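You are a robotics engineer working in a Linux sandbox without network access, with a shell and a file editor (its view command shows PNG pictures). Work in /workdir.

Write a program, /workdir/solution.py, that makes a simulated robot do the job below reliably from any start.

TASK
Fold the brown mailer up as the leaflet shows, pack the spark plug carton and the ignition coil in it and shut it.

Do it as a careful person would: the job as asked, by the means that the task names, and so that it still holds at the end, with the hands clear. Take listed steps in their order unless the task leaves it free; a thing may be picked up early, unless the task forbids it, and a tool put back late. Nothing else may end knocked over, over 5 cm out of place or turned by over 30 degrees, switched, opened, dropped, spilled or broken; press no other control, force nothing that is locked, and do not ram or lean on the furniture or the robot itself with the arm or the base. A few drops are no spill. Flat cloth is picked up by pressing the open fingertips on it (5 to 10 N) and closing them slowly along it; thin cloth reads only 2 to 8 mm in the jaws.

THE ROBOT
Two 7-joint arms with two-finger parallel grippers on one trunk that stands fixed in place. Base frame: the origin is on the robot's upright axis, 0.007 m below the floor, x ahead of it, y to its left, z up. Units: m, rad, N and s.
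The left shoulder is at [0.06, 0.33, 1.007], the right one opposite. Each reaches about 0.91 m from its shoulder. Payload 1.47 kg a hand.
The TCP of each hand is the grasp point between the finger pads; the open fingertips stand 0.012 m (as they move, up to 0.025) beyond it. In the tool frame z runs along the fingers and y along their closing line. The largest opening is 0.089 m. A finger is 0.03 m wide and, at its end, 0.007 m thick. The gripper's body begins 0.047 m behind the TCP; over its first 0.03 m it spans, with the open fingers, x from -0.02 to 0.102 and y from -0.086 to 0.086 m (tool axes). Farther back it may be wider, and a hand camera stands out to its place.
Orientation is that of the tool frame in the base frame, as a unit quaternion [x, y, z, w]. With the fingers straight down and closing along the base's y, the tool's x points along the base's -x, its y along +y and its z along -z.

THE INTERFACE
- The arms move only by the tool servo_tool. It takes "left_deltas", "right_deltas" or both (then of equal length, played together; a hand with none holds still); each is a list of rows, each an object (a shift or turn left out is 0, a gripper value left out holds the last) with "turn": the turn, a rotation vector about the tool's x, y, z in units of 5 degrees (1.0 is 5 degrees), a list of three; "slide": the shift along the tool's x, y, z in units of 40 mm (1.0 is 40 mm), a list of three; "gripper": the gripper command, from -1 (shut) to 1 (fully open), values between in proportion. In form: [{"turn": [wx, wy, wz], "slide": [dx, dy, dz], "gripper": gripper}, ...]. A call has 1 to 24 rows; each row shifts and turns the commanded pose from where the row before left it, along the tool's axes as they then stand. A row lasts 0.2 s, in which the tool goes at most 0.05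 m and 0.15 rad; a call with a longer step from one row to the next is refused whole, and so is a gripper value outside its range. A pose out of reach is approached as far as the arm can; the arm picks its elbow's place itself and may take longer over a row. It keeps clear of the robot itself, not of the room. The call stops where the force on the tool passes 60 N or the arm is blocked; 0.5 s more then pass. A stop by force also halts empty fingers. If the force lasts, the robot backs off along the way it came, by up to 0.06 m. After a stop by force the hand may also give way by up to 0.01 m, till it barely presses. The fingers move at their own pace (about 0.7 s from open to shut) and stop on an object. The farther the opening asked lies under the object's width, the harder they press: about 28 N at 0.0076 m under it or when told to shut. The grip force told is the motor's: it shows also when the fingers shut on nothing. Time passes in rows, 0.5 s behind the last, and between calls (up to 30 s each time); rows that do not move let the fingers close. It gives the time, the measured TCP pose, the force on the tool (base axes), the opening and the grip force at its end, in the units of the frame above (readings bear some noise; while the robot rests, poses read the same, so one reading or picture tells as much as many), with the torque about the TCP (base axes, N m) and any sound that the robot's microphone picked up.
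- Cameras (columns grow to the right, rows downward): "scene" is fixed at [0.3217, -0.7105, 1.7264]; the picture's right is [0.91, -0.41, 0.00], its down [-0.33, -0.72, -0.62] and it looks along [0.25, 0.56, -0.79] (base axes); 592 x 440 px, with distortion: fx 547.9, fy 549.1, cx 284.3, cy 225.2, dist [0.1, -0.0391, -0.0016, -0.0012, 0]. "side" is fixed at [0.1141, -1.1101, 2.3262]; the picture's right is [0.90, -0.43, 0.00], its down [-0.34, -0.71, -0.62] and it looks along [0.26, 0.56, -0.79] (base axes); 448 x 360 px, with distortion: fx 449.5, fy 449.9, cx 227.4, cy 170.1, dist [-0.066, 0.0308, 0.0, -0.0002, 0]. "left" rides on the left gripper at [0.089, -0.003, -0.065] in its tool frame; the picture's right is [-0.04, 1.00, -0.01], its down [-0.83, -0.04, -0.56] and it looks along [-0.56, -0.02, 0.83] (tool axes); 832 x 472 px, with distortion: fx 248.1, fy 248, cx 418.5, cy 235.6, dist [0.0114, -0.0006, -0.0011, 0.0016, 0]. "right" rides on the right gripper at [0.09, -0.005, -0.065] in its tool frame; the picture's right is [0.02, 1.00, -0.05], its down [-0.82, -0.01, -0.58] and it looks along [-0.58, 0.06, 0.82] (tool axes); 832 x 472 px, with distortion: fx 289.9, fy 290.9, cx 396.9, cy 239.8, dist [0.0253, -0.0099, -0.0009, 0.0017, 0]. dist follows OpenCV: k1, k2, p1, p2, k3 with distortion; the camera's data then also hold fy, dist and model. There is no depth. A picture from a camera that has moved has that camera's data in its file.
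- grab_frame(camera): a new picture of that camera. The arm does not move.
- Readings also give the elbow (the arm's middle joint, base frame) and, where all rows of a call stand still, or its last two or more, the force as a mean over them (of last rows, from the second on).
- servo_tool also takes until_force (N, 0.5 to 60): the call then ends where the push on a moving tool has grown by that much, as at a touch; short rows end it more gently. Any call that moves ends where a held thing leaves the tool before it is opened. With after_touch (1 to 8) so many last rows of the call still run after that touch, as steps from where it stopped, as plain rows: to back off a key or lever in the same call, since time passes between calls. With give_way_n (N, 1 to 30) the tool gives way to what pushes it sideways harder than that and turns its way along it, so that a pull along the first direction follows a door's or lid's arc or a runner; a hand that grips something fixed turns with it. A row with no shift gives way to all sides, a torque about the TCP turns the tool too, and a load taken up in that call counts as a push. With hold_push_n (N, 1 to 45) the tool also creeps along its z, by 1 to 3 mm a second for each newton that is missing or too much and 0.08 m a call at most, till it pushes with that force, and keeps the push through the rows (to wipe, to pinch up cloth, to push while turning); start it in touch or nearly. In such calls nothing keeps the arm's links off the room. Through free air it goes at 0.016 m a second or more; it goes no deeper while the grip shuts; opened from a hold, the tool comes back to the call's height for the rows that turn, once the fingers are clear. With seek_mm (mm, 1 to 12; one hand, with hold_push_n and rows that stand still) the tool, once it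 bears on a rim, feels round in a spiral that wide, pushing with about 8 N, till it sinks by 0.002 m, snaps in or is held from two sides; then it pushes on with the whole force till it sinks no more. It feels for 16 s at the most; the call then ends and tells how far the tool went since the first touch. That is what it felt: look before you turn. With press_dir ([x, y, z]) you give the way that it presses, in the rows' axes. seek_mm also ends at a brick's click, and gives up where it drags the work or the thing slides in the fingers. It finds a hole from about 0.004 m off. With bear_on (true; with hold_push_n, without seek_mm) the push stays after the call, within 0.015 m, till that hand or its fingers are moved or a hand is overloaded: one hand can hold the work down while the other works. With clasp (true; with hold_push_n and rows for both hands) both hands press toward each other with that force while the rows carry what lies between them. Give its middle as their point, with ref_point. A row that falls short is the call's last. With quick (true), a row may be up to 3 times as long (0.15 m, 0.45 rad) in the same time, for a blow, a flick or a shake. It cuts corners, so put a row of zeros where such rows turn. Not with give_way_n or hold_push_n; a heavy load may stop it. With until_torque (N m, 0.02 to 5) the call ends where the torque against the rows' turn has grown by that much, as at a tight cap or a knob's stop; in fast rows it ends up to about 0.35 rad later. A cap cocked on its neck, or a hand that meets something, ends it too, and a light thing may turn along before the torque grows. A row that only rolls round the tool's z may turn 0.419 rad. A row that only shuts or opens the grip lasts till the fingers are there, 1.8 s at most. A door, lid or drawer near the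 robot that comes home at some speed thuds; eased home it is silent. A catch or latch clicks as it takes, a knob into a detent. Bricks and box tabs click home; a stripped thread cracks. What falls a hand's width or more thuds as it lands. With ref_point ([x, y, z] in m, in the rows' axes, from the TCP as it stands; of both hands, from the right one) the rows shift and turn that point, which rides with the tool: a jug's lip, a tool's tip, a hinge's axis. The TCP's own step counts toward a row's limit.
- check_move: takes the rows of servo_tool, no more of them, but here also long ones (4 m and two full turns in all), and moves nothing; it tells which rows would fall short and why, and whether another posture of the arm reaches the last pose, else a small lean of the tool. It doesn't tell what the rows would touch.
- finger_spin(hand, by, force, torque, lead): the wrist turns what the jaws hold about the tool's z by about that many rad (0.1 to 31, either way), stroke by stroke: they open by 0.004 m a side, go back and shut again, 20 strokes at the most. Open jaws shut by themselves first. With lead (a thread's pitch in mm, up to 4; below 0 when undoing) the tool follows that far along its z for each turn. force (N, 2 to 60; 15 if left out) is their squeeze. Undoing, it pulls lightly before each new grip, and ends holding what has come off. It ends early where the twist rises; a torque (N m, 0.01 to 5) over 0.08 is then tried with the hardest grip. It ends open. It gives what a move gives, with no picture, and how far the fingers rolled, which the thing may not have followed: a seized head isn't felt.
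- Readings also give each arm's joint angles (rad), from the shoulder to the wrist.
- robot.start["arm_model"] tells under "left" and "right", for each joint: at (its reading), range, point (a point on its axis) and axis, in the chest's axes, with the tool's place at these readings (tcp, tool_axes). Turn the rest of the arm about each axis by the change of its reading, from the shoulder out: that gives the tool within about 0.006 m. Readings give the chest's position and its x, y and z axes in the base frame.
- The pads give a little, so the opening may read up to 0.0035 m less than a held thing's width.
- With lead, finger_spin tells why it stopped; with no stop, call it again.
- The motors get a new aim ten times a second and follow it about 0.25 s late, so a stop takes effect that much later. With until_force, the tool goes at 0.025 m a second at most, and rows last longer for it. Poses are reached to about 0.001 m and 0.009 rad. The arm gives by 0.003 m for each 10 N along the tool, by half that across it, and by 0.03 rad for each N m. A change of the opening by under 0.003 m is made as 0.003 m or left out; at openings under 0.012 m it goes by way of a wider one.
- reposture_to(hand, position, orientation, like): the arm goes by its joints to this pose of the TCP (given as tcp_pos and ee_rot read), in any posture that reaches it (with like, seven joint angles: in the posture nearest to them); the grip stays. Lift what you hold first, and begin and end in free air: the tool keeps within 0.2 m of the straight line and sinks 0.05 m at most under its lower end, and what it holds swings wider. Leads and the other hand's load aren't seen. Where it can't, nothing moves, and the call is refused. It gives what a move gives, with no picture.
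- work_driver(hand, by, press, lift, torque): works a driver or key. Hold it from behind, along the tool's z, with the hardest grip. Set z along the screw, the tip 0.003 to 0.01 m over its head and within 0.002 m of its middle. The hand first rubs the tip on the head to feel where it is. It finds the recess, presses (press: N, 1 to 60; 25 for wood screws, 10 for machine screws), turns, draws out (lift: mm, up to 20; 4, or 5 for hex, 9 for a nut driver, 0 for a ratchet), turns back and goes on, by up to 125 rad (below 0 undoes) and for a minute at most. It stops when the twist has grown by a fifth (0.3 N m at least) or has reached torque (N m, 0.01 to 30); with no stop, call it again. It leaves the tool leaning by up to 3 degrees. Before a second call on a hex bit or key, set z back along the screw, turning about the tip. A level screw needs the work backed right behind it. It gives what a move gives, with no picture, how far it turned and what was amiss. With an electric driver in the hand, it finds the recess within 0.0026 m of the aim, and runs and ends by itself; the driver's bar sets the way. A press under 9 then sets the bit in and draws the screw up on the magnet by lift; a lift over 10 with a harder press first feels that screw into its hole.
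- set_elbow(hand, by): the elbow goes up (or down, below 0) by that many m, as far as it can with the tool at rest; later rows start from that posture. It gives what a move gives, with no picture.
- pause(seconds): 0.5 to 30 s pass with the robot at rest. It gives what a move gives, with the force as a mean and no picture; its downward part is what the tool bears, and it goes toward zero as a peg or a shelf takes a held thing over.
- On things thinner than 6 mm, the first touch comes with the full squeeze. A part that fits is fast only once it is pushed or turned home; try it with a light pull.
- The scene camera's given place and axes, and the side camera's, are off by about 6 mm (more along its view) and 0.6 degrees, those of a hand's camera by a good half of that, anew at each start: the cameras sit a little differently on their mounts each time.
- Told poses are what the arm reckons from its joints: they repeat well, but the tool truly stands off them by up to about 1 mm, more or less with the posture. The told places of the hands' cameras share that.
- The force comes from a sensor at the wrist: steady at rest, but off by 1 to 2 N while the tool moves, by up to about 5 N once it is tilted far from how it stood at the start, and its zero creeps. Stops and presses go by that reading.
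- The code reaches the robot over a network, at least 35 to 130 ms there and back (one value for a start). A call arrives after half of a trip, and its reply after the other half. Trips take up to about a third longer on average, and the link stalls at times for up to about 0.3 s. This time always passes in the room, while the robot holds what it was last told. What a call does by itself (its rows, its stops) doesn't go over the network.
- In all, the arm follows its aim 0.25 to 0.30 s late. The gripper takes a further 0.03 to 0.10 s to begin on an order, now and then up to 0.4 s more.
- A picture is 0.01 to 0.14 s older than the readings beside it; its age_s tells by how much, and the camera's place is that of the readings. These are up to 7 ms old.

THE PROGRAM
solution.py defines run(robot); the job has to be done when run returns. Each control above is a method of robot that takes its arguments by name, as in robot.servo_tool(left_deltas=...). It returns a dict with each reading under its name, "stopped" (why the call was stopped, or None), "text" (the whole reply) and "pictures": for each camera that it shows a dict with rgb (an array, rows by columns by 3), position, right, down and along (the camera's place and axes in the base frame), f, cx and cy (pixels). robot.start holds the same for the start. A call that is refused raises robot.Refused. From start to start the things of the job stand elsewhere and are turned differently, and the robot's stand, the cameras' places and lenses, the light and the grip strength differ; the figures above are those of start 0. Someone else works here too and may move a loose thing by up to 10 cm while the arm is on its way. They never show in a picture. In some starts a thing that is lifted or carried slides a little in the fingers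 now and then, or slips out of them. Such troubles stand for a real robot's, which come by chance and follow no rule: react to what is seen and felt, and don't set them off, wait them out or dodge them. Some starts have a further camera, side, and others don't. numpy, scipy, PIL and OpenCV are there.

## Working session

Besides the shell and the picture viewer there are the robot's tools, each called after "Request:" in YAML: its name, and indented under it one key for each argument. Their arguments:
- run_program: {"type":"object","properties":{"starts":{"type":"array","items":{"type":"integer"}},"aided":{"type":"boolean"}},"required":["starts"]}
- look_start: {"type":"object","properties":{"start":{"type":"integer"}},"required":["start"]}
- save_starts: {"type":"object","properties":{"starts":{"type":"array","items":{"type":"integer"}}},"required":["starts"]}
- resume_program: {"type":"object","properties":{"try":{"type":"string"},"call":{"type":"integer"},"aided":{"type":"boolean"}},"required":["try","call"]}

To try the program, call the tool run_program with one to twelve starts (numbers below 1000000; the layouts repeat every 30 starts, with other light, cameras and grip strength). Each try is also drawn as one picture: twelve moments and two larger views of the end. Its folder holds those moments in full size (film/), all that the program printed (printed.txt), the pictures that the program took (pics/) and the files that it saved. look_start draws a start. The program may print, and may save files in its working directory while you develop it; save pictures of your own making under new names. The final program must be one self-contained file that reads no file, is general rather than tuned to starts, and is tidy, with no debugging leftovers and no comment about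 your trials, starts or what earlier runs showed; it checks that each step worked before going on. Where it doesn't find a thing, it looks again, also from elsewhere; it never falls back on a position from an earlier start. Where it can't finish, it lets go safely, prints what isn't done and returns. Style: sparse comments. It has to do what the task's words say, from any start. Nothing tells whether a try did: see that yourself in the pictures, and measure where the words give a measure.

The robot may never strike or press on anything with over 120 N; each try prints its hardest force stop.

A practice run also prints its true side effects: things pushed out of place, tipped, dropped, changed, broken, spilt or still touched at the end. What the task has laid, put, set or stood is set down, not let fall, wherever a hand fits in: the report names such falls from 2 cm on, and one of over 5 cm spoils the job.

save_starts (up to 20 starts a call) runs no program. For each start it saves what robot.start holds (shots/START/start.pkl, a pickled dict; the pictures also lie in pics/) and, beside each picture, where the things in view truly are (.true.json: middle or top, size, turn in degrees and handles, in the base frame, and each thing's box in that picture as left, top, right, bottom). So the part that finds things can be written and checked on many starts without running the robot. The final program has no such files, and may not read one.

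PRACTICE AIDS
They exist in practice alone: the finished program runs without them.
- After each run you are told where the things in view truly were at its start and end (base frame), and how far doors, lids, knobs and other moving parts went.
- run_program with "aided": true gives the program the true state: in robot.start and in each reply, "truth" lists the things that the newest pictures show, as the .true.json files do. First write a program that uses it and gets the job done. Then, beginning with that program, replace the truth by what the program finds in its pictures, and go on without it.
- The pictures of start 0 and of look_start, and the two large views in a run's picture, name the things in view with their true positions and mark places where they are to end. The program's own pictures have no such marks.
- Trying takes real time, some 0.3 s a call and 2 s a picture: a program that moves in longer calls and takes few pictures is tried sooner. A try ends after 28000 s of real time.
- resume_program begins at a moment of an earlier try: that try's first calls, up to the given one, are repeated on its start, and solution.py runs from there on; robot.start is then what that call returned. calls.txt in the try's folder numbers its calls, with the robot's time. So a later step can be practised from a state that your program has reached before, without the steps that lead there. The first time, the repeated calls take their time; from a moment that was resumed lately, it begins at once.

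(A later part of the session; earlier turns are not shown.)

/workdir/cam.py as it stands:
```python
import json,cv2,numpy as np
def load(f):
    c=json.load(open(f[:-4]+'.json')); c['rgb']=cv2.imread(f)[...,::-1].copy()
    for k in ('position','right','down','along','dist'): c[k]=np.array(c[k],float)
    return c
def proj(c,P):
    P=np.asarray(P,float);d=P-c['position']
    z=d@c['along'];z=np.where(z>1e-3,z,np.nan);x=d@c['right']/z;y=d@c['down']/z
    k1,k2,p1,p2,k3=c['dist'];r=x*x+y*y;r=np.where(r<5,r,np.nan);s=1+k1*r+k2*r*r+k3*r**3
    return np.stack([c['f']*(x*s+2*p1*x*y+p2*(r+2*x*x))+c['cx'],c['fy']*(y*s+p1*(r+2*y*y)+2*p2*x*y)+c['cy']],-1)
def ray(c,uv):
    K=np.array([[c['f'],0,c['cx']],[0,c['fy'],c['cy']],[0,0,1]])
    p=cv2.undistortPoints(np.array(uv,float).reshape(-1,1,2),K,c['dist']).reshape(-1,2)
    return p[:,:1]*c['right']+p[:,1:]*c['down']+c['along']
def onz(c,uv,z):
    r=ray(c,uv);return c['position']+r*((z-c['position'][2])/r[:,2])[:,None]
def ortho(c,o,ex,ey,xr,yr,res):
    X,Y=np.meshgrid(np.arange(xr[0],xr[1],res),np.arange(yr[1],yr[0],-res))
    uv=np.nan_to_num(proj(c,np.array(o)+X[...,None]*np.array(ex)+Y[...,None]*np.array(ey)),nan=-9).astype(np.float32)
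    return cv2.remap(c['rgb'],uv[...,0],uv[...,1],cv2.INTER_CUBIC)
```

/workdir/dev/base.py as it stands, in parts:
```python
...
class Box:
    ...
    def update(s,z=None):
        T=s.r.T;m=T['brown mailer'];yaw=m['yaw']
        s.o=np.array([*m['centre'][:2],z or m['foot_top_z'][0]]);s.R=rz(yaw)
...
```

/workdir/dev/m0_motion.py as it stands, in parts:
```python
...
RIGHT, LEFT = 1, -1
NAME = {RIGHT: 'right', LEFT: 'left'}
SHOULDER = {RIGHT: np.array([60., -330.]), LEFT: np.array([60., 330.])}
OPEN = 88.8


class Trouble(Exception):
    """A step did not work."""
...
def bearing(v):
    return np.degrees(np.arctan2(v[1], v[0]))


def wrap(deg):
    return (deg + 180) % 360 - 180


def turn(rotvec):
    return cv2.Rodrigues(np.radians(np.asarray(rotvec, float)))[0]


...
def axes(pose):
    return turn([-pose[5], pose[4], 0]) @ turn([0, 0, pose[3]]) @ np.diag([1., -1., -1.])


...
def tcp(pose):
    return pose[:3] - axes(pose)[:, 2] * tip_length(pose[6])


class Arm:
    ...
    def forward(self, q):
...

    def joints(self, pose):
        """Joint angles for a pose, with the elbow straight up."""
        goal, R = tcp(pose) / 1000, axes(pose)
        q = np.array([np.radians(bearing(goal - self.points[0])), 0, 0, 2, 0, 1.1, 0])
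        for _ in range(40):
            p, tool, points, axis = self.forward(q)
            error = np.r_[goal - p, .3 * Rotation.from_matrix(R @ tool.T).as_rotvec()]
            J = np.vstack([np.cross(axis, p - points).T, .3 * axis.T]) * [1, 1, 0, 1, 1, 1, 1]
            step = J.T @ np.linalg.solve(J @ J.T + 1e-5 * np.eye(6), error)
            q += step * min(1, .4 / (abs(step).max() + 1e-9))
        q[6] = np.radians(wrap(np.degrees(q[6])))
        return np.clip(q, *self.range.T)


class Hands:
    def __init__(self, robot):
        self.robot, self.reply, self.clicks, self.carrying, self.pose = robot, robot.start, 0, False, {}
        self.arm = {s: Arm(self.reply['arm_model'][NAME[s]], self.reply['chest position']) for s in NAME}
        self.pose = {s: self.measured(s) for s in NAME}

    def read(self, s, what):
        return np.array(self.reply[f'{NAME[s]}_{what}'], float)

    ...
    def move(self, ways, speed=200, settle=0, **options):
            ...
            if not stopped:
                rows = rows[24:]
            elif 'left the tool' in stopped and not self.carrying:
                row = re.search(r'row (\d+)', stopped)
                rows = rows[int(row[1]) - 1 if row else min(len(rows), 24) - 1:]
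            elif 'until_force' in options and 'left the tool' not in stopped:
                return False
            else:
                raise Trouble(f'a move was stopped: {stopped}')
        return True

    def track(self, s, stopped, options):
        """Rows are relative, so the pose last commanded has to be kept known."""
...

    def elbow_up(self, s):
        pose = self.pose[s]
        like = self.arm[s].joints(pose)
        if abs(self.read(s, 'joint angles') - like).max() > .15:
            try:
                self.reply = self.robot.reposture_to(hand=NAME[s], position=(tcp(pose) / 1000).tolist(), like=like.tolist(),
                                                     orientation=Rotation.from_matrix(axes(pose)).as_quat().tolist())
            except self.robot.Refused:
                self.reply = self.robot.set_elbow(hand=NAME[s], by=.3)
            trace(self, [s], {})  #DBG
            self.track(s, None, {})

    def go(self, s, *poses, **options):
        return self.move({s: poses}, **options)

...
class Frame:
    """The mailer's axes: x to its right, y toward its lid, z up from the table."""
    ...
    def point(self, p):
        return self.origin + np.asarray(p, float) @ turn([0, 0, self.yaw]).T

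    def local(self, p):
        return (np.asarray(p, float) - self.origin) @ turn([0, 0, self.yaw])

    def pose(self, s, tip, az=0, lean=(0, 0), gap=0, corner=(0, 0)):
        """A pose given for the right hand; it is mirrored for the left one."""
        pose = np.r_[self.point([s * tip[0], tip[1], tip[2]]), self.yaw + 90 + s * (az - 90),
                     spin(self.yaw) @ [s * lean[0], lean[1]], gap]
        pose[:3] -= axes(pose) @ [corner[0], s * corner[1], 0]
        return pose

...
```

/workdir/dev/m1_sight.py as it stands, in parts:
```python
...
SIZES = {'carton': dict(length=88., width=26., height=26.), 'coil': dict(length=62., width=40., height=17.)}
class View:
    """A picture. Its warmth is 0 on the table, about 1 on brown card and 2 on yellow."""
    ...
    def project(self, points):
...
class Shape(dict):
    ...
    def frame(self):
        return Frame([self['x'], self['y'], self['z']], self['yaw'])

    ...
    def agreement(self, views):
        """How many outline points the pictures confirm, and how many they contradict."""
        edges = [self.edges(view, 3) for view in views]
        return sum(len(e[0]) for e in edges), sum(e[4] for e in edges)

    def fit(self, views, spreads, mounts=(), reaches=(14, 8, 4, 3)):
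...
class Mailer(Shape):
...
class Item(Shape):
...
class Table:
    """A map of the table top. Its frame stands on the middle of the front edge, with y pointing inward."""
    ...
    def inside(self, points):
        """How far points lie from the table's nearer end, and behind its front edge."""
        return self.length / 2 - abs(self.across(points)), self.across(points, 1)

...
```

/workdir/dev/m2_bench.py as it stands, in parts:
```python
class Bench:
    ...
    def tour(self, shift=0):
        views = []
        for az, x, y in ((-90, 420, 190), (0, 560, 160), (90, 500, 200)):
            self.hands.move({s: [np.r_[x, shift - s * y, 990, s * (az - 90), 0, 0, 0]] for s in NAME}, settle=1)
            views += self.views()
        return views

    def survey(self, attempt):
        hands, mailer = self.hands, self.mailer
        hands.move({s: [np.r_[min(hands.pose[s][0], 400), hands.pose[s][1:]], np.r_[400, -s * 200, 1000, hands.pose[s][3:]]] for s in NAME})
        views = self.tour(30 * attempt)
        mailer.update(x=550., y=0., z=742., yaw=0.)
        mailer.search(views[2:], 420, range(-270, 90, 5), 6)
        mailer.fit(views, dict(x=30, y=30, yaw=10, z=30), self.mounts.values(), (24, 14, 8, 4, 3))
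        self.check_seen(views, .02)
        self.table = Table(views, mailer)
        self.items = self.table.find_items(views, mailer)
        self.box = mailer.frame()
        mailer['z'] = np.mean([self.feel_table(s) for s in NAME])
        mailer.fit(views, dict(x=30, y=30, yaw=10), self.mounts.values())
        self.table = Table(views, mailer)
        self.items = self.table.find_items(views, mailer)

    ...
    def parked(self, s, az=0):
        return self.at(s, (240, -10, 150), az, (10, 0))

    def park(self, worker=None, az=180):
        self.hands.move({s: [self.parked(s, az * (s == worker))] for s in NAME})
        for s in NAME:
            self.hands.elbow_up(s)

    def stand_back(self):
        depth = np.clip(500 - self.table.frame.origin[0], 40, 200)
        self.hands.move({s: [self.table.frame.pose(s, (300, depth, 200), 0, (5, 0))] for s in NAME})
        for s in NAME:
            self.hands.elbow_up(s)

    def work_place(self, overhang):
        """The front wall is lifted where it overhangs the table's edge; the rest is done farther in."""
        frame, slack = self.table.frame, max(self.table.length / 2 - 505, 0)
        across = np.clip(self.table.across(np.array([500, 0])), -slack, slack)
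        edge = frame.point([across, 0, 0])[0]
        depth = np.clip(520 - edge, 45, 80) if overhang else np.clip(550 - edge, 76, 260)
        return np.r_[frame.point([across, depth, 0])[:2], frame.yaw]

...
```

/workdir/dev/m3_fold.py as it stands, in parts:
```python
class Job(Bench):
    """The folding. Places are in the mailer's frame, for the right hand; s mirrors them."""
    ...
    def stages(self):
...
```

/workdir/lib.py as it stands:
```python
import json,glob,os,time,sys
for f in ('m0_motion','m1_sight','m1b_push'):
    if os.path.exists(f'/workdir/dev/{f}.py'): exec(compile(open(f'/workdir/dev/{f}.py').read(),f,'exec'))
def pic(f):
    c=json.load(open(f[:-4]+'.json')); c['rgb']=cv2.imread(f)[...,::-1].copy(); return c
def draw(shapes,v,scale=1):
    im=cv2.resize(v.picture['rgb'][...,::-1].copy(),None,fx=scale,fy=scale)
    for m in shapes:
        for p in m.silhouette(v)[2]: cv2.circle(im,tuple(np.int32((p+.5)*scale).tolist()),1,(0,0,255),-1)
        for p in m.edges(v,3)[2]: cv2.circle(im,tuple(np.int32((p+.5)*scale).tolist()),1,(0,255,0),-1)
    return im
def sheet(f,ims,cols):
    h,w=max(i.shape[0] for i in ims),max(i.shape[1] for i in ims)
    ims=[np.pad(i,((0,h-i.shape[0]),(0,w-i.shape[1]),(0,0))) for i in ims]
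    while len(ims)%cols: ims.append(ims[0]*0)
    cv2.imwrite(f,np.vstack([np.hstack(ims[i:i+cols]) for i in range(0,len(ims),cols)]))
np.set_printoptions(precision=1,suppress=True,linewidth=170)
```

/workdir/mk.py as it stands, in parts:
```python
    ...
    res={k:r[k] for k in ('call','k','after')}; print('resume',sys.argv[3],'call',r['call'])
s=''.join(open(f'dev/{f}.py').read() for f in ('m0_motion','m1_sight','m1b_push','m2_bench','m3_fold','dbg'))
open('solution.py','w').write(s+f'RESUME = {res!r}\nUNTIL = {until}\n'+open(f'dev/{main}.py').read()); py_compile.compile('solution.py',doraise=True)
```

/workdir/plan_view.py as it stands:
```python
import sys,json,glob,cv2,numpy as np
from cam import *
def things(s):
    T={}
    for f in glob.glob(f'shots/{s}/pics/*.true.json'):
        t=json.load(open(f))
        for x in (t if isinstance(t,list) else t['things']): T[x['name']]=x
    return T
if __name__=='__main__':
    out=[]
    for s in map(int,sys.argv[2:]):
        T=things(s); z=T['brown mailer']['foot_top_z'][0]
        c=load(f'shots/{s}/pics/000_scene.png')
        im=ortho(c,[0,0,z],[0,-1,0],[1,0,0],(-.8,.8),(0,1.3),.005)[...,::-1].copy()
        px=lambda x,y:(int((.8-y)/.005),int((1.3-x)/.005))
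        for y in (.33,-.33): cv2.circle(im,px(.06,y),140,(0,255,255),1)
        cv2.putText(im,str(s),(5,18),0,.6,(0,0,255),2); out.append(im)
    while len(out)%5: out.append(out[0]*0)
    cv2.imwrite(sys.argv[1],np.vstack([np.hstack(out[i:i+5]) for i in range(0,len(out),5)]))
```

View /workdir/runs/040_start0/film.png

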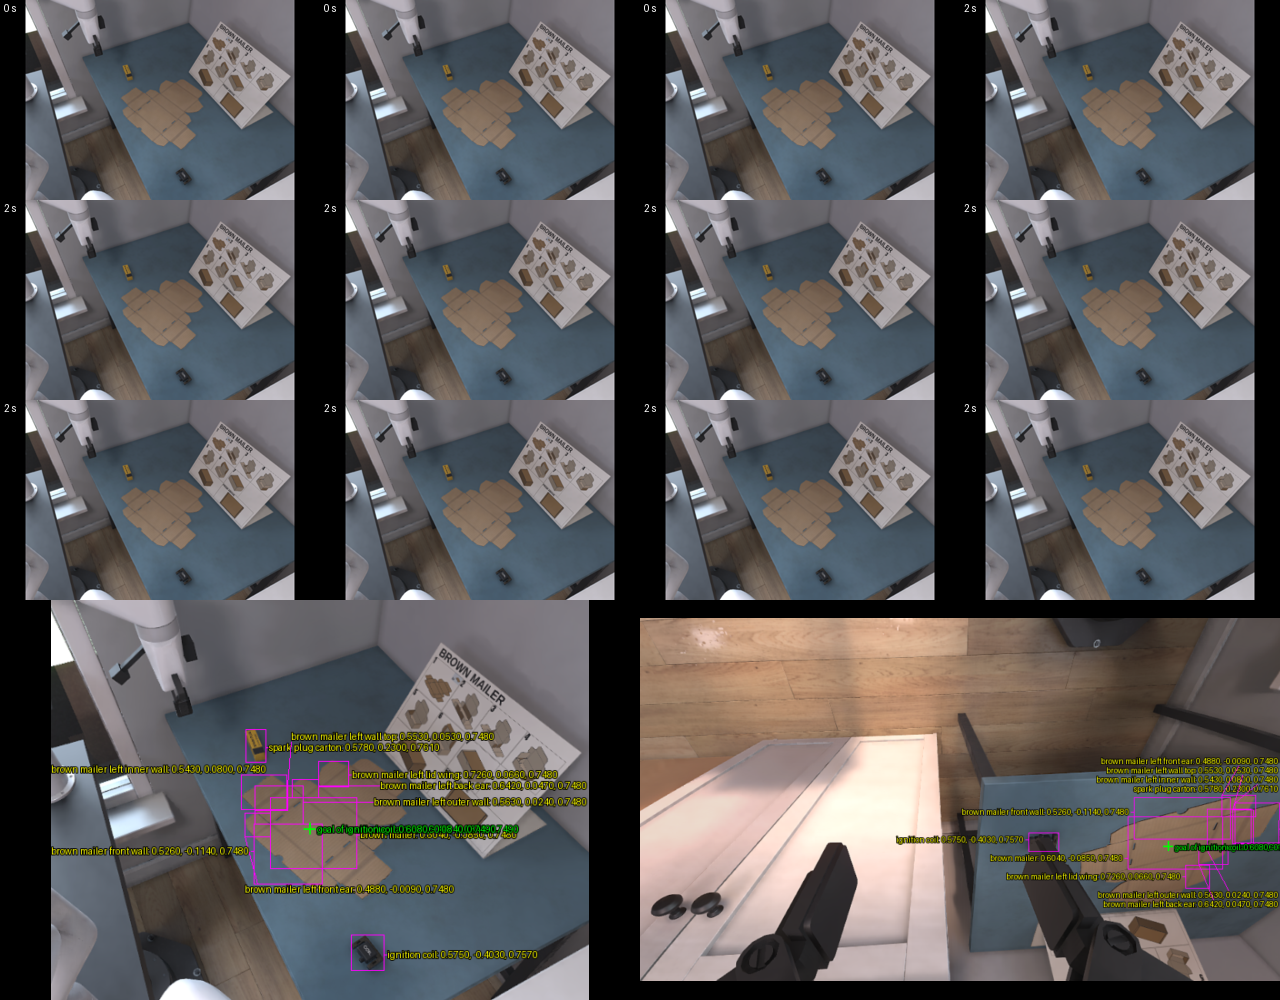

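```bash
cd /workdir
head -5 runs/040_start13/calls.txt; cat > t_ik.py <<'E'
from lib import *
import pickle
np.set_printoptions(precision=2)
d=pickle.load(open('shots/13/start.pkl','rb'))
class R: start=d
h=Hands(R)
def follow(arm,q,pose,w=.3,lam=1e-6):
    goal,Rg=tcp(pose)/1000,axes(pose)
    for _ in range(6):
        p,tool,pts,ax=arm.forward(q)
        e=np.r_[goal-p,w*Rotation.from_matrix(Rg@tool.T).as_rotvec()]
        J=np.vstack([np.cross(ax,p-pts).T,w*ax.T])
        q=np.clip(q+J.T@np.linalg.solve(J@J.T+lam*np.eye(6),e),*arm.range.T)
    return q,pts
q={s:h.read(s,'joint angles') for s in NAME}
print(q)
def mv(ways,settle=0):
    rows=h.rows(ways,200)
    for i,row in enumerate(rows):
        for s in row:
            q[s],pts=follow(h.arm[s],q[s],row[s]); h.pose[s]=row[s]
            if i%24==23 or i==len(rows)-1: print(NAME[s],q[s],pts[3])
mv({s: [np.r_[min(h.pose[s][0], 400), h.pose[s][1:]], np.r_[400, -s * 200, 1000, h.pose[s][3:]]] for s in NAME})
for az, x, y in ((-90, 420, 190), (0, 560, 160)):
    mv({s: [np.r_[x, 0 - s * y, 990, s * (az - 90), 0, 0, 0]] for s in NAME})
E
python3 t_ik.py; python3 - <<'E'
import pickle,numpy as np
np.set_printoptions(precision=2,suppress=True,linewidth=200)
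for s in range(30):
    d=pickle.load(open(f'/workdir/shots/{s}/start.pkl','rb'))
    print(s,*[np.array(d[k]) for k in ('left_tcp_pos','left_joint angles','left_elbow','right_tcp_pos','right_joint angles')])
E
```

```text
1 1.6 s servo_tool
2 7.5 s servo_tool
3 12.9 s servo_tool
4 13.6 s servo_tool
5 13.7 s grab_frame
{1: array([ 1.58, -0.94, -0.89,  2.06, -0.7 ,  1.75, -2.33]), -1: array([ 0.43, -0.08,  0.09,  1.94,  0.01,  1.28, -2.62])}
right [ 1.7  -0.87 -0.97  2.24 -0.68  1.51 -2.15] [ 0.13 -0.53  1.22]
left [ 0.38 -0.38 -0.01  2.29 -0.01  1.24 -2.77] [0.   0.35 1.3 ]
right [ 1.05 -0.43 -0.58  2.24 -0.24  1.28  0.58] [ 0.04 -0.41  1.29]
left [-0.12 -0.38  0.42  2.24  0.16  1.26  0.22] [-0.   0.3  1.3]
right [-0.19 -0.35  0.49  2.21  0.17  1.25  3.05] [ 0.01 -0.3   1.3 ]
left [-0.8  -0.59  0.94  2.19  0.48  1.36  3.05] [-0.01  0.2   1.27]
right [-0.34  0.23  0.74  1.69 -0.16  1.29  2.01] [ 0.17 -0.33  1.28]
left [-0.69  0.39  1.21  1.68 -0.37  1.33  2.16] [0.19 0.37 1.27]
0 [0.43 0.16 1.04] [ 0.88 -0.25 -0.4   2.06 -0.1   1.31 -2.62] [0.06 0.36 1.3 ] [ 0.31 -0.64  1.04] [-0.66 -0.27 -0.21  2.11 -0.06  1.29  2.3 ]
1 [0.4  0.23 1.08] [ 0.46 -0.43 -0.14  2.13 -0.06  1.44 -2.81] [-0.    0.37  1.29] [ 0.36 -0.59  1.03] [-0.78 -0.26  0.05  2.13  0.01  1.28  2.42]
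2 [0.43 0.18 1.08] [ 1.28 -0.39 -0.72  2.   -0.26  1.45 -2.52] [0.07 0.41 1.29] [ 0.5  -0.25  1.  ] [ 1.68 -0.52 -1.27  2.04 -0.51  1.3  -2.54]
3 [0.44 0.15 0.99] [ 0.83 -0.2  -0.36  2.17 -0.07  1.16 -2.63] [0.07 0.35 1.3 ] [ 0.42 -0.19  1.02] [ 1.15 -0.41 -0.67  2.2  -0.26  1.28 -2.54]
4 [0.46 0.04 1.02] [ 0.47  0.05  0.15  1.84 -0.01  1.25 -2.52] [0.12 0.29 1.3 ] [ 0.45 -0.41  1.01] [-1.08 -0.41  0.76  2.19  0.29  1.26  2.69]
5 [0.46 0.07 0.99] [ 0.44  0.01  0.14  1.97  0.    1.16 -2.56] [0.11 0.3  1.3 ] [ 0.45 -0.32  0.99] [ 1.42 -0.78 -1.09  2.21 -0.68  1.4  -2.53]
6 [0.44 0.16 1.04] [ 0.87 -0.24 -0.39  2.07 -0.09  1.29 -2.62] [0.06 0.36 1.3 ] [ 0.45 -0.67  1.01] [-0.49  0.14 -0.25  1.77  0.04  1.24  2.39]
7 [0.38 0.1  1.06] [ 0.87 -0.3  -0.21  2.07 -0.06  1.37 -2.46] [0.04 0.37 1.3 ] [ 0.41 -0.21  1.08] [ 1.57 -0.7  -0.87  2.05 -0.51  1.58 -2.32]
8 [0.44 0.13 1.  ] [ 0.81 -0.16 -0.32  2.11 -0.05  1.18 -2.62] [0.07 0.34 1.3 ] [ 0.41 -0.22  1.02] [ 1.13 -0.51 -0.67  2.24 -0.32  1.32 -2.54]
9 [0.44 0.24 1.05] [ 1.27 -0.47 -0.84  2.09 -0.35  1.4  -2.59] [0.07 0.44 1.28] [ 0.43 -0.16  1.02] [ 1.16 -0.3  -0.65  2.13 -0.19  1.26 -2.56]
10 [0.46 0.04 1.  ] [ 0.42  0.07  0.21  1.87 -0.02  1.2  -2.5 ] [0.12 0.29 1.3 ] [ 0.49 -0.42  1.  ] [-1.13 -0.17  0.87  2.06  0.14  1.2   2.82]
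11 [0.45 0.09 1.05] [ 0.54 -0.06  0.    1.87  0.    1.33 -2.59] [0.09 0.31 1.3 ] [ 0.41 -0.28  1.07] [ 1.43 -0.81 -0.85  2.1  -0.57  1.63 -2.42]
12 [0.39 0.05 1.07] [ 0.61 -0.15  0.1   1.92  0.02  1.38 -2.44] [0.06 0.32 1.31] [ 0.42 -0.27  1.08] [ 1.45 -0.77 -0.87  2.06 -0.56  1.63 -2.43]
13 [0.45 0.1  1.03] [ 0.43 -0.08  0.09  1.94  0.01  1.28 -2.62] [0.08 0.31 1.3 ] [ 0.42 -0.29  1.08] [ 1.58 -0.94 -0.89  2.06 -0.7   1.75 -2.33]
14 [0.48 0.13 1.01] [ 0.36 -0.02  0.08  1.95  0.    1.22 -2.69] [0.1  0.31 1.3 ] [ 0.54 -0.29  1.02] [ 1.8  -0.55 -1.42  1.85 -0.55  1.41 -2.64]
15 [0.45 0.12 1.04] [ 0.63 -0.13 -0.13  1.97 -0.02  1.3  -2.63] [0.07 0.33 1.3 ] [ 0.41 -0.22  1.07] [ 1.54 -0.73 -0.86  2.1  -0.53  1.57 -2.32]
16 [0.53 0.02 1.03] [ 0.26  0.32  0.41  1.47 -0.13  1.38 -2.47] [0.19 0.27 1.27] [ 0.36 -0.29  1.09] [ 1.35 -0.93 -0.7   2.17 -0.55  1.74 -2.36]
17 [0.45 0.13 1.06] [ 0.83 -0.16 -0.31  1.93 -0.05  1.36 -2.62] [0.07 0.34 1.3 ] [ 0.46 -0.29  0.99] [ 1.49 -0.71 -1.13  2.19 -0.65  1.36 -2.51]
18 [0.44 0.15 1.02] [ 0.84 -0.21 -0.36  2.1  -0.08  1.24 -2.63] [0.07 0.35 1.3 ] [ 0.39 -0.24  1.06] [ 1.11 -0.6  -0.64  2.2  -0.35  1.45 -2.54]
19 [0.42 0.19 1.05] [ 1.26 -0.44 -0.73  2.11 -0.29  1.38 -2.5 ] [0.07 0.43 1.29] [ 0.41 -0.22  1.07] [ 1.13 -0.52 -0.64  2.12 -0.3   1.46 -2.54]
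20 [0.49 0.09 0.99] [ 0.24  0.06  0.27  1.91 -0.02  1.18 -2.62] [0.12 0.3  1.3 ] [ 0.44 -0.31  1.  ] [ 1.32 -0.71 -0.99  2.24 -0.59  1.38 -2.55]
21 [0.42 0.2  1.06] [ 1.25 -0.47 -0.72  2.11 -0.31  1.41 -2.5 ] [0.06 0.43 1.29] [ 0.42 -0.19  1.06] [ 1.61 -0.65 -0.92  2.06 -0.5   1.52 -2.31]
22 [0.44 0.14 1.01] [ 0.82 -0.19 -0.34  2.1  -0.07  1.22 -2.63] [0.07 0.35 1.3 ] [ 0.45 -0.29  0.97] [ 1.41 -0.66 -1.08  2.25 -0.6   1.29 -2.52]
23 [0.3  0.46 1.01] [-0.95 -0.76  0.33  2.51  0.23  1.38  2.39] [-0.02  0.18  1.25] [ 0.45 -0.43  1.02] [-1.04 -0.35  0.69  2.15  0.23  1.27  2.69]
24 [0.44 0.25 0.99] [ 0.35 -0.3  -0.13  2.27 -0.04  1.17 -2.91] [0.03 0.35 1.3 ] [ 0.43 -0.16  1.02] [ 1.16 -0.31 -0.65  2.12 -0.19  1.27 -2.56]
25 [0.41 0.21 1.09] [ 1.25 -0.49 -0.7   2.03 -0.31  1.5  -2.51] [0.06 0.44 1.28] [ 0.43 -0.18  1.07] [ 1.14 -0.36 -0.62  2.02 -0.21  1.42 -2.56]
26 [0.58 0.2  0.98] [-0.17  0.22  0.45  1.76 -0.1   1.18 -2.83] [0.17 0.33 1.28] [ 0.52 -0.32  1.03] [ 1.62 -0.55 -1.3   1.93 -0.54  1.4  -2.68]
27 [0.42 0.2  1.05] [ 1.25 -0.48 -0.73  2.14 -0.32  1.39 -2.5 ] [0.06 0.44 1.28] [ 0.51 -0.24  0.99] [ 1.78 -0.49 -1.37  2.   -0.5   1.28 -2.54]
28 [0.45 0.12 1.05] [ 0.62 -0.12 -0.11  1.95 -0.01  1.31 -2.62] [0.08 0.33 1.3 ] [ 0.4  -0.24  1.08] [ 1.12 -0.58 -0.63  2.13 -0.33  1.5  -2.54]
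29 [0.43 0.16 1.  ] [ 0.67 -0.21 -0.22  2.18 -0.05  1.18 -2.67] [0.06 0.35 1.3 ] [ 0.49 -0.25  1.01] [ 1.66 -0.57 -1.21  2.05 -0.55  1.35 -2.5 ]
```

```bash
cd /workdir && cat t_find.py; cat t_plan.py; ls shots/0 shots/0/pics; python3 - <<'E'
from lib import *
import pickle
ims=[]
for s in (0,13,7,1,23,4):
    d=pickle.load(open(f'shots/{s}/start.pkl','rb'))
    if 'side' not in d['pictures']: print(s,'no side'); continue
    v=View(d['pictures']['side'],np.zeros(6))
    im=cv2.resize(v.picture['rgb'][...,::-1].copy(),None,fx=1.6,fy=1.6)
    p=v.project(np.array([d['left_elbow']])*1000)[0]*1.6
    cv2.circle(im,tuple(np.int32(p).tolist()),4,(0,0,255),-1); cv2.putText(im,str(s),(10,30),0,1,(0,255,255),2)
    ims.append(im)
sheet('/tmp/m.png',ims[:4],2)
E
```

```text
from lib import *
from plan_view import things
res={}
for s in range(30):
    T=things(s)['brown mailer']; t=time.time()
    V=[View(pic(f'shots/{s}/pics/000_{h}.png'),np.zeros(6)) for h in ('left','right')]
    m=Mailer(x=550.,y=0.,z=742.,yaw=0.)
    m.search(V,400,range(-180,180,5),6); t1=time.time()-t
    m.fit(V,dict(x=30,y=30,yaw=10,z=10),[v.mount for v in V],(20,14,8,4,3))
    print(s,np.array([m['x'],m['y'],m['z']+1.2])-np.array(T['centre'])*1000,round(wrap(m['yaw']-T['yaw']),1),m.agreement(V),'%.1f %.1f'%(t1,time.time()-t),end=' | ' if s%2==0 else '\n')
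    for v in V:
        sl,rim,found,nor,_=m.edges(v,6)
        for a,r,f,n in zip(sl,rim,found,nor):
            k=np.where((m.slab==a)&(abs(m.rim[:,:2]-r[:2]).sum(1)<1e-6))[0][0]
            p0,p1=v.project(m.placed([a,a],np.array([r,r+m.outward[k]])))
            g=(p1-p0)@n
            if g>.55: res.setdefault(k,[]).append((f-p0)@n/g)
names=list(PANELS)
for i,n in enumerate(names):
    if n[-1]==-1: continue
    print(n,' '.join('(%.0f,%.0f)%+.1f'%(*m.rim[k,:2],np.median(res[k])) for k in sorted(res)[::1] if m.slab[k]==i and len(res[k])>4 and m.rim[k,0]>0 and (k%2==0 or n[0] in('wing','t'))))
from lib import *
from plan_view import things
out=[]
for s in map(int,sys.argv[1:]):
    T=things(s); t=time.time()
    V=[View(pic(f'shots/{s}/pics/000_{h}.png'),np.zeros(6)) for h in ('left','right','scene')]
    m=Mailer(x=550.,y=0.,z=742.,yaw=0.)
    m.search(V[:2],400,range(-180,180,5),6)
    m.fit(V,dict(x=30,y=30,yaw=10,z=10),[v.mount for v in V],(20,14,8,4,3))
    tb=Table(V,m); it=tb.find_items(V,m); t1=time.time()-t
    e=tb.frame.origin[0]
    goal=np.r_[tb.frame.point([0,np.clip(520-e,45,84),0])[:2],tb.frame.yaw]
    P=plan_pushes(np.array([m['x'],m['y'],m['yaw']]),goal,tb)
    print(s,tb.frame.origin[:2].round(),round(tb.frame.yaw),round(tb.length),[(n[:3],*np.round(np.r_[np.array([i['x'],i['y']])-np.array(T[k]['centre'][:2])*1000,wrap(2*(i['yaw']-T[k]['yaw']))/2]).astype(int).tolist()) for n,i in it.items() for k in T if k.endswith(n)],len(P),'%.2f'%misplacement(P[-1][2][-1],goal) if P else '-','%.1f %.1f'%(t1,time.time()-t))
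shots/0:
pics
start.pkl

shots/0/pics:
000_left.json
000_left.png
000_left.true.json
000_right.json
000_right.png
000_right.true.json
000_scene.json
000_scene.png
000_scene.true.json
000_side.json
000_side.png
000_side.true.json
```

View /tmp/m.png

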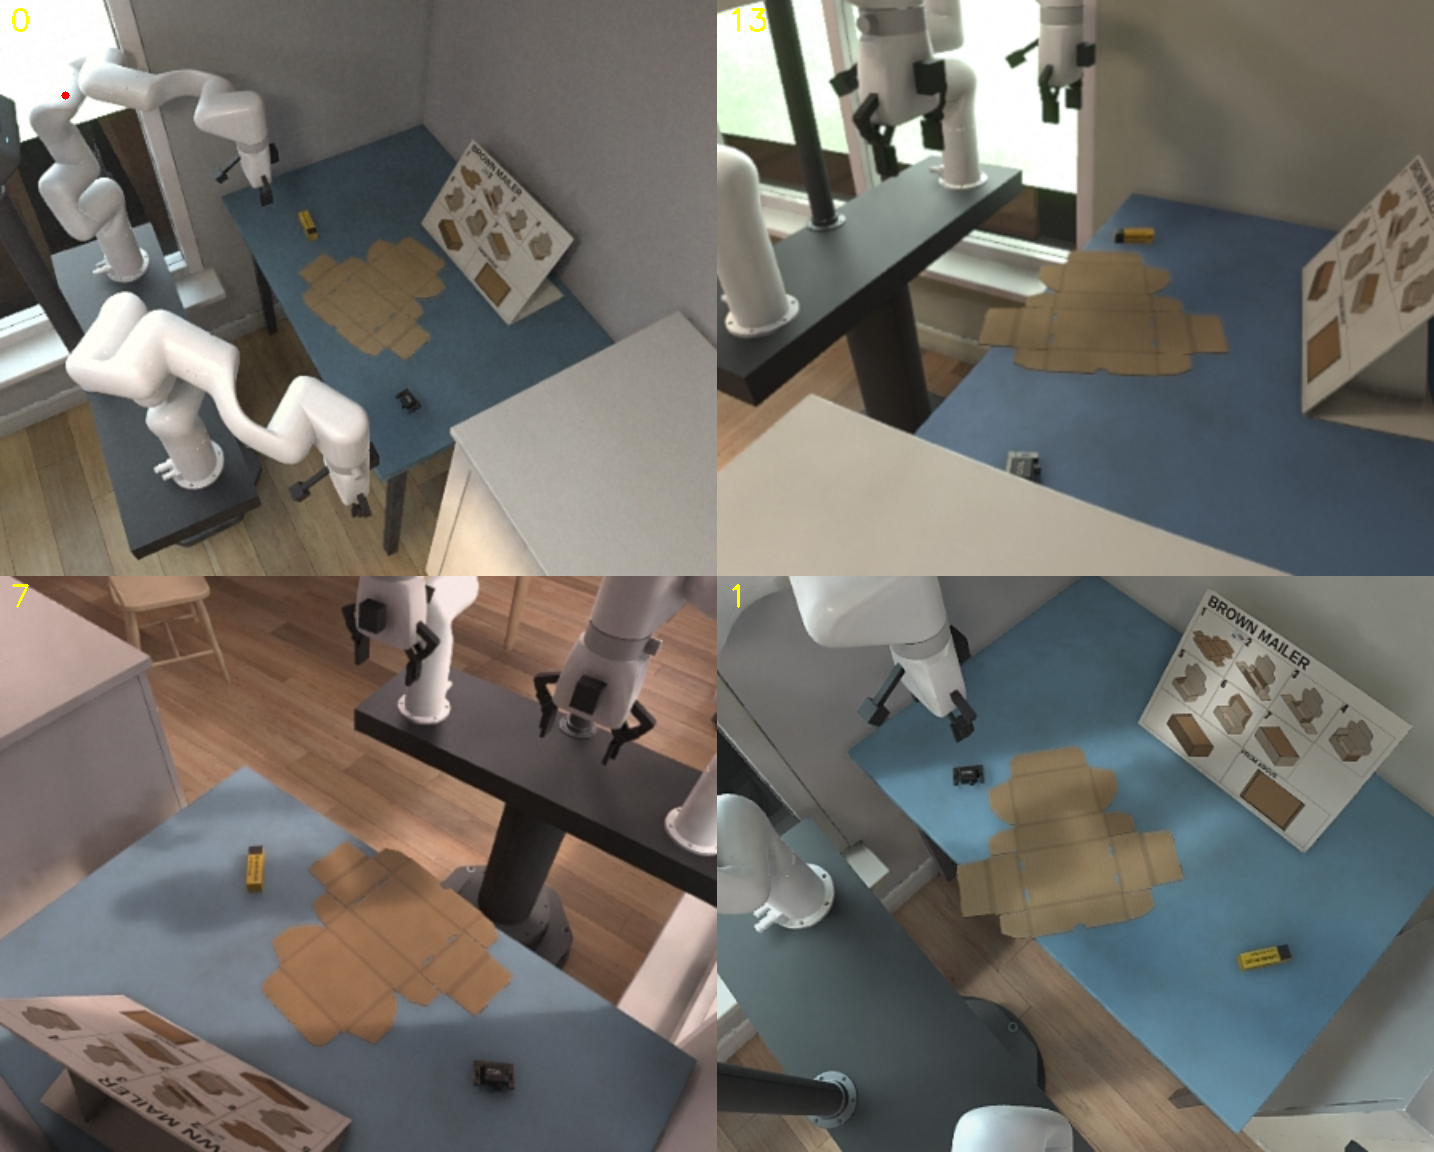

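```bash
cd /workdir && cat > t_tab.py <<'E'
from lib import *
import pickle
from plan_view import things
out={}
for s in map(int,sys.argv[2:]):
    T=things(s); b=T['brown mailer']
    V=[View(pic(f),np.zeros(6)) for f in sorted(glob.glob(f'shots/{s}/pics/000_*.png'))]
    m=Mailer(x=b['centre'][0]*1000,y=b['centre'][1]*1000,z=b['centre'][2]*1000-1.2,yaw=b['yaw']*1.)
    m.fit(V,dict(),[v.mount for v in V],(20,14,8,4,3))
    tb=Table(V,m)
    out[s]=dict(table=(tb.frame.origin.tolist(),tb.frame.yaw,tb.length,tb.depth),T=T)
pickle.dump(out,open(sys.argv[1],'wb'))
E
(python3 t_tab.py /tmp/a.pkl $(seq 0 14) & python3 t_tab.py /tmp/b.pkl $(seq 15 29); wait); python3 - <<'E'
from lib import *
import pickle
L=pickle.load(open('/tmp/a.pkl','rb'))|pickle.load(open('/tmp/b.pkl','rb')); pickle.dump(L,open('layouts.pkl','wb'))
def arm(s):
    class R: start=pickle.load(open(f'shots/{s}/start.pkl','rb'))
    return Hands(R)
for s in range(30):
    o,yaw,l,d=L[s]['table']; F=Frame(o,yaw); h=arm(s); p,_,pts,ax=h.arm[-1].forward(h.read(-1,'joint angles'))
    print(s,np.array(o[:2]).round(),round(yaw,1),round(l),round(d),'shoulder',round(-F.local([60,330,0])[0]),'elbow',round(-F.local(pts[3]*1000)[0]),'ay %.2f'%-(ax[3]@turn([0,0,yaw]))[0],end='\n' if s%2 else '  | ')
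for s,q,ey in ((0,[0.8,-0.3,-0.3,2.1,-0.1,1.3,-2.6],.37),(1,[-1.1,0.5,1.7,1.9,-0.5,1.4,1.2],.43),(13,[-0.7,0.4,1.3,1.7,-0.4,1.3,2.0],.37),(7,[-1.1,0.55,1.7,1.9,-0.6,1.4,1.2],.44)):
    o,yaw,l,d=L[s]['table']; F=Frame(o,yaw); p,_,pts,ax=arm(s).arm[-1].forward(np.array(q))
    print(s,(pts[3]*1000).round(),ey,'elbow',round(-F.local(pts[3]*1000)[0]),'ay %.2f'%-(ax[3]@turn([0,0,yaw]))[0])
E
```

```text
0 [405. -43.] -87.7 1022 721 shoulder 386 elbow 419 ay 0.86  | 1 [321.  24.] -87.6 1017 710 shoulder 317 elbow 359 ay 0.93
2 [435.  80.] -82.9 1014 712 shoulder 294 elbow 374 ay 0.73  | 3 [411. -26.] -85.0 1013 719 shoulder 385 elbow 403 ay 0.84
4 [ 448. -110.] -95.9 1019 719 shoulder 398 elbow 367 ay 0.87  | 5 [457. -59.] -91.4 1018 723 shoulder 379 elbow 350 ay 0.85
6 [432.  43.] -85.0 1022 712 shoulder 318 elbow 348 ay 0.84  | 7 [489. -22.] -94.8 1020 715 shoulder 315 elbow 349 ay 0.83
8 [441. -47.] -96.1 1021 724 shoulder 335 elbow 345 ay 0.92  | 9 [397.  81.] -86.1 1019 711 shoulder 271 elbow 380 ay 0.80
10 [ 449. -106.] -96.6 1014 715 shoulder 388 elbow 356 ay 0.87  | 11 [440. -62.] -93.6 1015 714 shoulder 367 elbow 351 ay 0.89
12 [425. -76.] -93.6 1013 715 shoulder 383 elbow 374 ay 0.80  | 13 [468. -62.] -90.9 1013 714 shoulder 385 elbow 369 ay 0.87
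14 [381.  52.] -91.3 1015 715 shoulder 271 elbow 251 ay 0.91  | 15 [450. -58.] -92.0 1012 714 shoulder 374 elbow 372 ay 0.89
16 [454. -55.] -95.9 1024 726 shoulder 343 elbow 301 ay 0.85  | 17 [433.  32.] -92.7 1017 724 shoulder 280 elbow 290 ay 0.89
18 [487.  33.] -94.2 1016 724 shoulder 265 elbow 287 ay 0.91  | 19 [424.  22.] -96.0 1015 715 shoulder 268 elbow 363 ay 0.85
20 [447. -69.] -91.6 1015 717 shoulder 388 elbow 360 ay 0.89  | 21 [284.  60.] -91.4 1011 711 shoulder 265 elbow 369 ay 0.81
22 [ 457. -116.] -95.8 1026 721 shoulder 404 elbow 422 ay 0.92  | 23 [402. 235.] -50.6 1013 715 shoulder 290 elbow 231 ay 0.97
24 [447.  28.] -85.6 1020 727 shoulder 331 elbow 352 ay 0.96  | 25 [383.  69.] -91.1 1021 728 shoulder 255 elbow 362 ay 0.79
26 [459.  26.] -86.6 1015 716 shoulder 327 elbow 316 ay 0.94  | 27 [397.  55.] -90.6 1019 719 shoulder 271 elbow 377 ay 0.80
28 [227.  32.] -89.5 1016 720 shoulder 299 elbow 294 ay 0.87  | 29 [448. -30.] -87.9 1023 725 shoulder 374 elbow 391 ay 0.88
0 [  44.  369. 1302.] 0.37 elbow 426 ay 0.85
1 [ 167.  426. 1267.] 0.43 elbow 408 ay 0.69
13 [ 190.  373. 1272.] 0.37 elbow 431 ay 0.78
7 [ 173.  437. 1260.] 0.44 elbow 431 ay 0.73
```

```bash
cd /workdir && python3 - <<'E'
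from lib import *
import pickle
from scipy.optimize import least_squares
L=pickle.load(open('layouts.pkl','rb'))
def tri(obs):
    V={s:View(pic(f'shots/{s}/pics/000_side.png'),np.zeros(6)) for s in obs}
    f=lambda p: np.concatenate([V[s].project(Frame(*L[s]['table'][:2]).point([p]))[0]-np.array(u)/1.6 for s,u in obs.items()])
    r=least_squares(f,[0,0,0.]); print(r.x,r.fun)
tri({0:(453,430),7:(150,655-576),13:(812-717,395)})
tri({0:(222,285),1:(888-717,866-576)})
E
```

```text
[584.  123.1 294.8] [ 4.  -4.4  5.  -1.6 -0.8  1.6]
[-421.6  -77.3 -316.4] [ 2.2 -0.3 -1.5  0.7]
```

```bash
cd /workdir
python3 - <<'E'
import re
p='/workdir/dev/m0_motion.py'; s=open(p).read()
a=s.index('    def joints(self, pose):'); b=s.index('class Hands:')
s=s[:a]+'''    def joints(self, pose, swivel):
        """Joint angles for a pose, with the upper arm turned by swivel."""
        goal, R = tcp(pose) / 1000, axes(pose)
        q = np.array([np.radians(bearing(goal - self.points[0])) * self.axis[0, 2] - swivel, 0, swivel, 2, 0, 1.1, 0])
        for _ in range(30):
            p, tool, points, axis = self.forward(q)
            error = np.r_[goal - p, .3 * Rotation.from_matrix(R @ tool.T).as_rotvec()]
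            J = np.vstack([np.cross(axis, p - points).T, .3 * axis.T]) * [1, 1, 0, 1, 1, 1, 1]
            step = J.T @ np.linalg.solve(J @ J.T + 1e-5 * np.eye(6), error)
            q += step * min(1, .4 / (abs(step).max() + 1e-9))
        q[6] = np.radians(wrap(np.degrees(q[6])))
        return np.clip(q, *self.range.T)


'''+s[b:]
a=s.index('    def elbow_up(self, s):'); b=s.index('    def go(self')
s=s[:a]+'''    def swing(self, s, pose):
        """Goes by the joints, so that the elbow does not wander outward, where a wall may be."""
        like = self.arm[s].joints(pose, 0)
        if s == LEFT:
            like = self.arm[s].joints(pose, np.interp(like[1], *BIAS))
        if abs(self.read(s, 'joint angles') - like).max() > .15:
            goal = np.r_[pose[:6], self.pose[s][6]]
            try:
                self.reply = self.robot.reposture_to(hand=NAME[s], position=(tcp(goal) / 1000).tolist(), like=like.tolist(),
                                                     orientation=Rotation.from_matrix(axes(goal)).as_quat().tolist())
                self.pose[s] = goal
            except self.robot.Refused as refusal:
                log('refused', s, pose, like, refusal)  #DBG
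                self.reply = self.robot.set_elbow(hand=NAME[s], by=.3)
            trace(self, [s], {})  #DBG
            self.track(s, self.reply['stopped'], {})
        if abs(pose - self.pose[s]).max() > .1:
            self.go(s, pose)

'''+s[b:]
s=s.replace("OPEN = 88.8\n","OPEN = 88.8\nBIAS = (-.5, -.1), (.3, -.3)\n")
open(p,'w').write(s)
p='/workdir/dev/m2_bench.py'; s=open(p).read()
s=s.replace('''        for az, x, y in ((-90, 420, 190), (0, 560, 160), (90, 500, 200)):
            self.hands.move({s: [np.r_[x, shift - s * y, 990, s * (az - 90), 0, 0, 0]] for s in NAME}, settle=1)
''','''        for az, x, y in ((240, 470, 190), (90, 500, 200), (0, 560, 160)):
            for s in NAME:
                self.hands.swing(s, np.r_[x, shift - s * y, 990, s * (az - 90), 0, 0, 0])
''')
s=s.replace('''        hands.move({s: [np.r_[min(hands.pose[s][0], 400), hands.pose[s][1:]], np.r_[400, -s * 200, 1000, hands.pose[s][3:]]] for s in NAME})
''','')
s=s.replace("        hands, mailer = self.hands, self.mailer\n        views = self.tour","        mailer = self.mailer\n        views = self.tour")
s=s.replace('''        self.hands.move({s: [self.parked(s, az * (s == worker))] for s in NAME})
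        for s in NAME:
            self.hands.elbow_up(s)
''','''        for s in NAME:
            self.hands.swing(s, self.parked(s, az * (s == worker)))
''')
s=s.replace('''        self.hands.move({s: [self.table.frame.pose(s, (300, depth, 200), 0, (5, 0))] for s in NAME})
        for s in NAME:
            self.hands.elbow_up(s)
''','''        for s in NAME:
            self.hands.swing(s, self.table.frame.pose(s, (300, depth, 200), 0, (5, 0)))
''')
s=s.replace('''        frame, slack = self.table.frame, max(self.table.length / 2 - 505, 0)
        across = np.clip(self.table.across(np.array([500, 0])), -slack, slack)
''','''        frame, half = self.table.frame, self.table.length / 2
        across = np.clip(self.table.across(np.array([500, 0])), 530 - half, half - 465)
''')
open(p,'w').write(s)
E
cat > t_kin.py <<'E'
import sys,pickle,numpy as np
src=''.join(open(f'/workdir/dev/{f}.py').read() for f in ('m0_motion','m1_sight','m1b_push','m2_bench','m3_fold')).replace('raise Trouble(','(')
exec(src)
def log(*a):pass
trace=truth=log
L=pickle.load(open('layouts.pkl','rb'))
class Fake:
    Refused=ZeroDivisionError
    def __init__(s,n):
        s.start=s.r={k:v for k,v in pickle.load(open(f'shots/{n}/start.pkl','rb')).items() if k!='pictures'}
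        s.arm={h:Arm(s.r['arm_model'][NAME[h]],s.r['chest position']) for h in NAME}
        s.q={h:np.array(s.r[NAME[h]+'_joint angles']) for h in NAME}
        s.cmd={h:list(s.arm[h].forward(s.q[h])[:2]) for h in NAME}
        s.F=Frame(*L[n]['table'][:2]); s.reset(); s.r.update(stopped=None,text='heard: click, click'); s.pts={}; s.t=0
        for h in NAME: s.note(h)
    def reset(s): s.m=dict(el=-1e3,wl=-1e3,wr=-1e3,j6=-9,j7=0,err=0,hh=-1e3,dq=0)
    def note(s,h,err=0,dq=0,j6=True):
        p,R,pts,ax=s.arm[h].forward(s.q[h]); n=NAME[h]; m=s.m
        s.r[n+'_tcp_pos']=p; s.r[n+'_ee_rot']=Rotation.from_matrix(R).as_quat(); s.r[n+'_joint angles']=s.q[h].copy(); s.r[n+'_elbow']=pts[3]
        up=lambda k,v: m.__setitem__(k,max(m[k],v))
        body=np.vstack([pts[5]*1000,p*1000+np.array([[0,0,-271],[0,0,-180],[0,0,-110],[89,0,-75]])@R.T]); rad=np.array([70,50,45,50,25])
        s.pts[h]=body
        if len(s.pts)==2: up('hh',-(np.linalg.norm(s.pts[1][:,None]-s.pts[-1],axis=-1)-rad-rad[:,None]).min())
        if h==LEFT: up('el',-s.F.local(pts[3]*1000+80*ax[3])[0]+45)
        up('wl' if h==LEFT else 'wr',(h*s.F.local(body)[:,0]+rad).max())
        if j6: up('j6',-abs(s.q[h][5]))
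        up('j7',abs(s.q[h][6])); up('err',err); up('dq',dq)
    def solve(s,h,q,fix=False):
        goal,Rg=s.cmd[h]
        for _ in range(12):
            p,tool,pts,ax=s.arm[h].forward(q)
            e=np.r_[goal-p,.3*cv2.Rodrigues(Rg@tool.T)[0].ravel()]
            if np.linalg.norm(e)<2e-4: break
            J=np.vstack([np.cross(ax,p-pts).T,.3*ax.T])
            q=np.clip(q+J.T@np.linalg.solve(J@J.T+1e-4*np.eye(6),e),*s.arm[h].range.T)
        return q,np.linalg.norm(e)*1000
    def servo_tool(s,left_deltas=None,right_deltas=None,**o):
        D={h:d for h,d in ((LEFT,left_deltas),(RIGHT,right_deltas)) if d}
        for i in range(max(map(len,D.values()))):
            s.t+=.2
            for h,d in D.items():
                p,R=s.cmd[h]; s.cmd[h]=[p+R@np.array(d[i]['slide'])*.04,R@turn(np.array(d[i]['turn'])*5)]
                if 'gripper' in d[i]: s.r[NAME[h]+'_width']=(d[i]['gripper']+1)*.0444
                q0=s.q[h]; s.q[h],e=s.solve(h,q0); s.note(h,e,abs(s.q[h]-q0).max())
        if VERB: 
            for h in D: print('   ',NAME[h][0],np.round(s.q[h],2),np.round(s.F.local(s.cmd[h][0]*1000)),round(s.m['el']))
        s.t+=.6; return s.r
    def reposture_to(s,hand,position,orientation,like):
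        h=RIGHT if hand=='right' else LEFT; s.cmd[h]=[np.array(position),Rotation.from_quat(orientation).as_matrix()]
        q,e=s.solve(h,np.array(like))
        for s.q[h] in np.linspace(s.q[h],q,6)[1:]: s.note(h,e,0,False)
        if VERB: print('  R',NAME[h][0],np.round(s.q[h],2),round(s.m['el']))
        s.t+=3; return s.r
    def pause(s,seconds): s.t+=seconds; return s.r
VERB=False
Job.look=lambda s,*a:0; Job.expect=lambda s,*a:0; Job.place_blank=lambda s:s.stand_back(); Job.views=lambda s:[]
Item.fit=lambda *a,**k:0; Item.agreement=lambda *a:(99,0)
def run(n,only=None,verb=None):
    global VERB
    f=Fake(n); j=Job(f); T=L[n]['T']; st=L[n]['table']
    t=j.table=Table.__new__(Table); t.frame=Frame(*st[:2]); t.length,t.depth=st[2:]; t.room=np.float32(np.maximum(450-t.inside(t.GRID)[1],0))
    j.mailer.update(zip(('x','y','yaw'),j.work_place(True)),z=st[0][2]); j.box=j.mailer.frame()
    j.items={k:Item(x=v['centre'][0]*1000,y=v['centre'][1]*1000,z=st[0][2],yaw=v['yaw'],**SIZES[k]) for k in SIZES for nm,v in T.items() if nm.endswith(k)}
    out={}
    for k,(name,stage) in enumerate(j.stages()):
        f.reset(); VERB=k==verb
        if k==0: j.tour()
        elif 'pack' in name and name.split()[-1] not in j.items: continue
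        else: stage(0)
        for key,v in f.m.items(): out.setdefault(key,{})[k]=v
    lim=dict(el=490,wl=490,wr=560,j6=-.25,j7=2.95,err=1,hh=-5,dq=.5)
    print(n,'t%d'%f.t,' | '.join(key+' '+' '.join(('%d:%.0f' if abs(v)>4 else '%d:%.2f')%(k,v) for k,v in out[key].items() if v>lim[key]) for key in lim if max(out[key].values())>lim[key]),flush=True)
if __name__=='__main__':
    import os
    if os.environ.get('X'): exec(os.environ['X'])
    for a in sys.argv[1:]:
        run(int(a.split(':')[0]),verb=int(a.split(':')[1]) if ':' in a else None)
E
time (python3 t_kin.py 0 7 22 23 & python3 t_kin.py 1 28 18 2; wait)
```

```text
0 t555 el 0:528 1:518 2:510 3:510 4:504 8:518 9:518 | wl 6:492 | wr 0:636 | j6 1:-0.02 2:-0.00 13:-0.24 | dq 1:0.54 2:0.53
1 t556 wr 0:660 | j6 1:-0.01 2:-0.00 13:-0.23
7 t548 wl 6:491 | j6 1:-0.05
28 t556 j6 1:-0.16 2:-0.18 3:-0.18 13:-0.16
22 t557 el 0:539 1:509 5:508 6:511 8:515 9:509 10:498 | wl 6:494 | j6 1:-0.00 2:-0.04 | err 10:255 | dq 1:0.64 2:0.60 10:1.15
18 t546 j6 13:-0.20
2 t552 
23 t940 wr 0:601 3:899 4:907 5:752 6:808 7:797 8:927 10:889 11:921 13:1000 | j6 1:-0.01 2:-0.01 3:-0.02 4:-0.07 5:-0.04 6:-0.07 7:-0.04 8:-0.01 10:-0.09 11:-0.01 13:-0.08 | j7 3:3.05 4:3.05 5:3.05 6:3.05 7:3.05 8:3.05 10:3.05 11:3.05 13:3.05 | err 1:223 3:3407 4:3045 5:1285 6:5240 7:4035 8:2027 9:223 10:1796 11:2328 12:363 13:4654 | hh 6:12 | dq 1:0.89 2:0.53 3:6 4:6 5:6 6:6 7:6 8:6 9:1.36 10:6 11:6 12:1.36 13:6
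real	0m6.343s
user	0m10.250s
sys	0m0.093s
```

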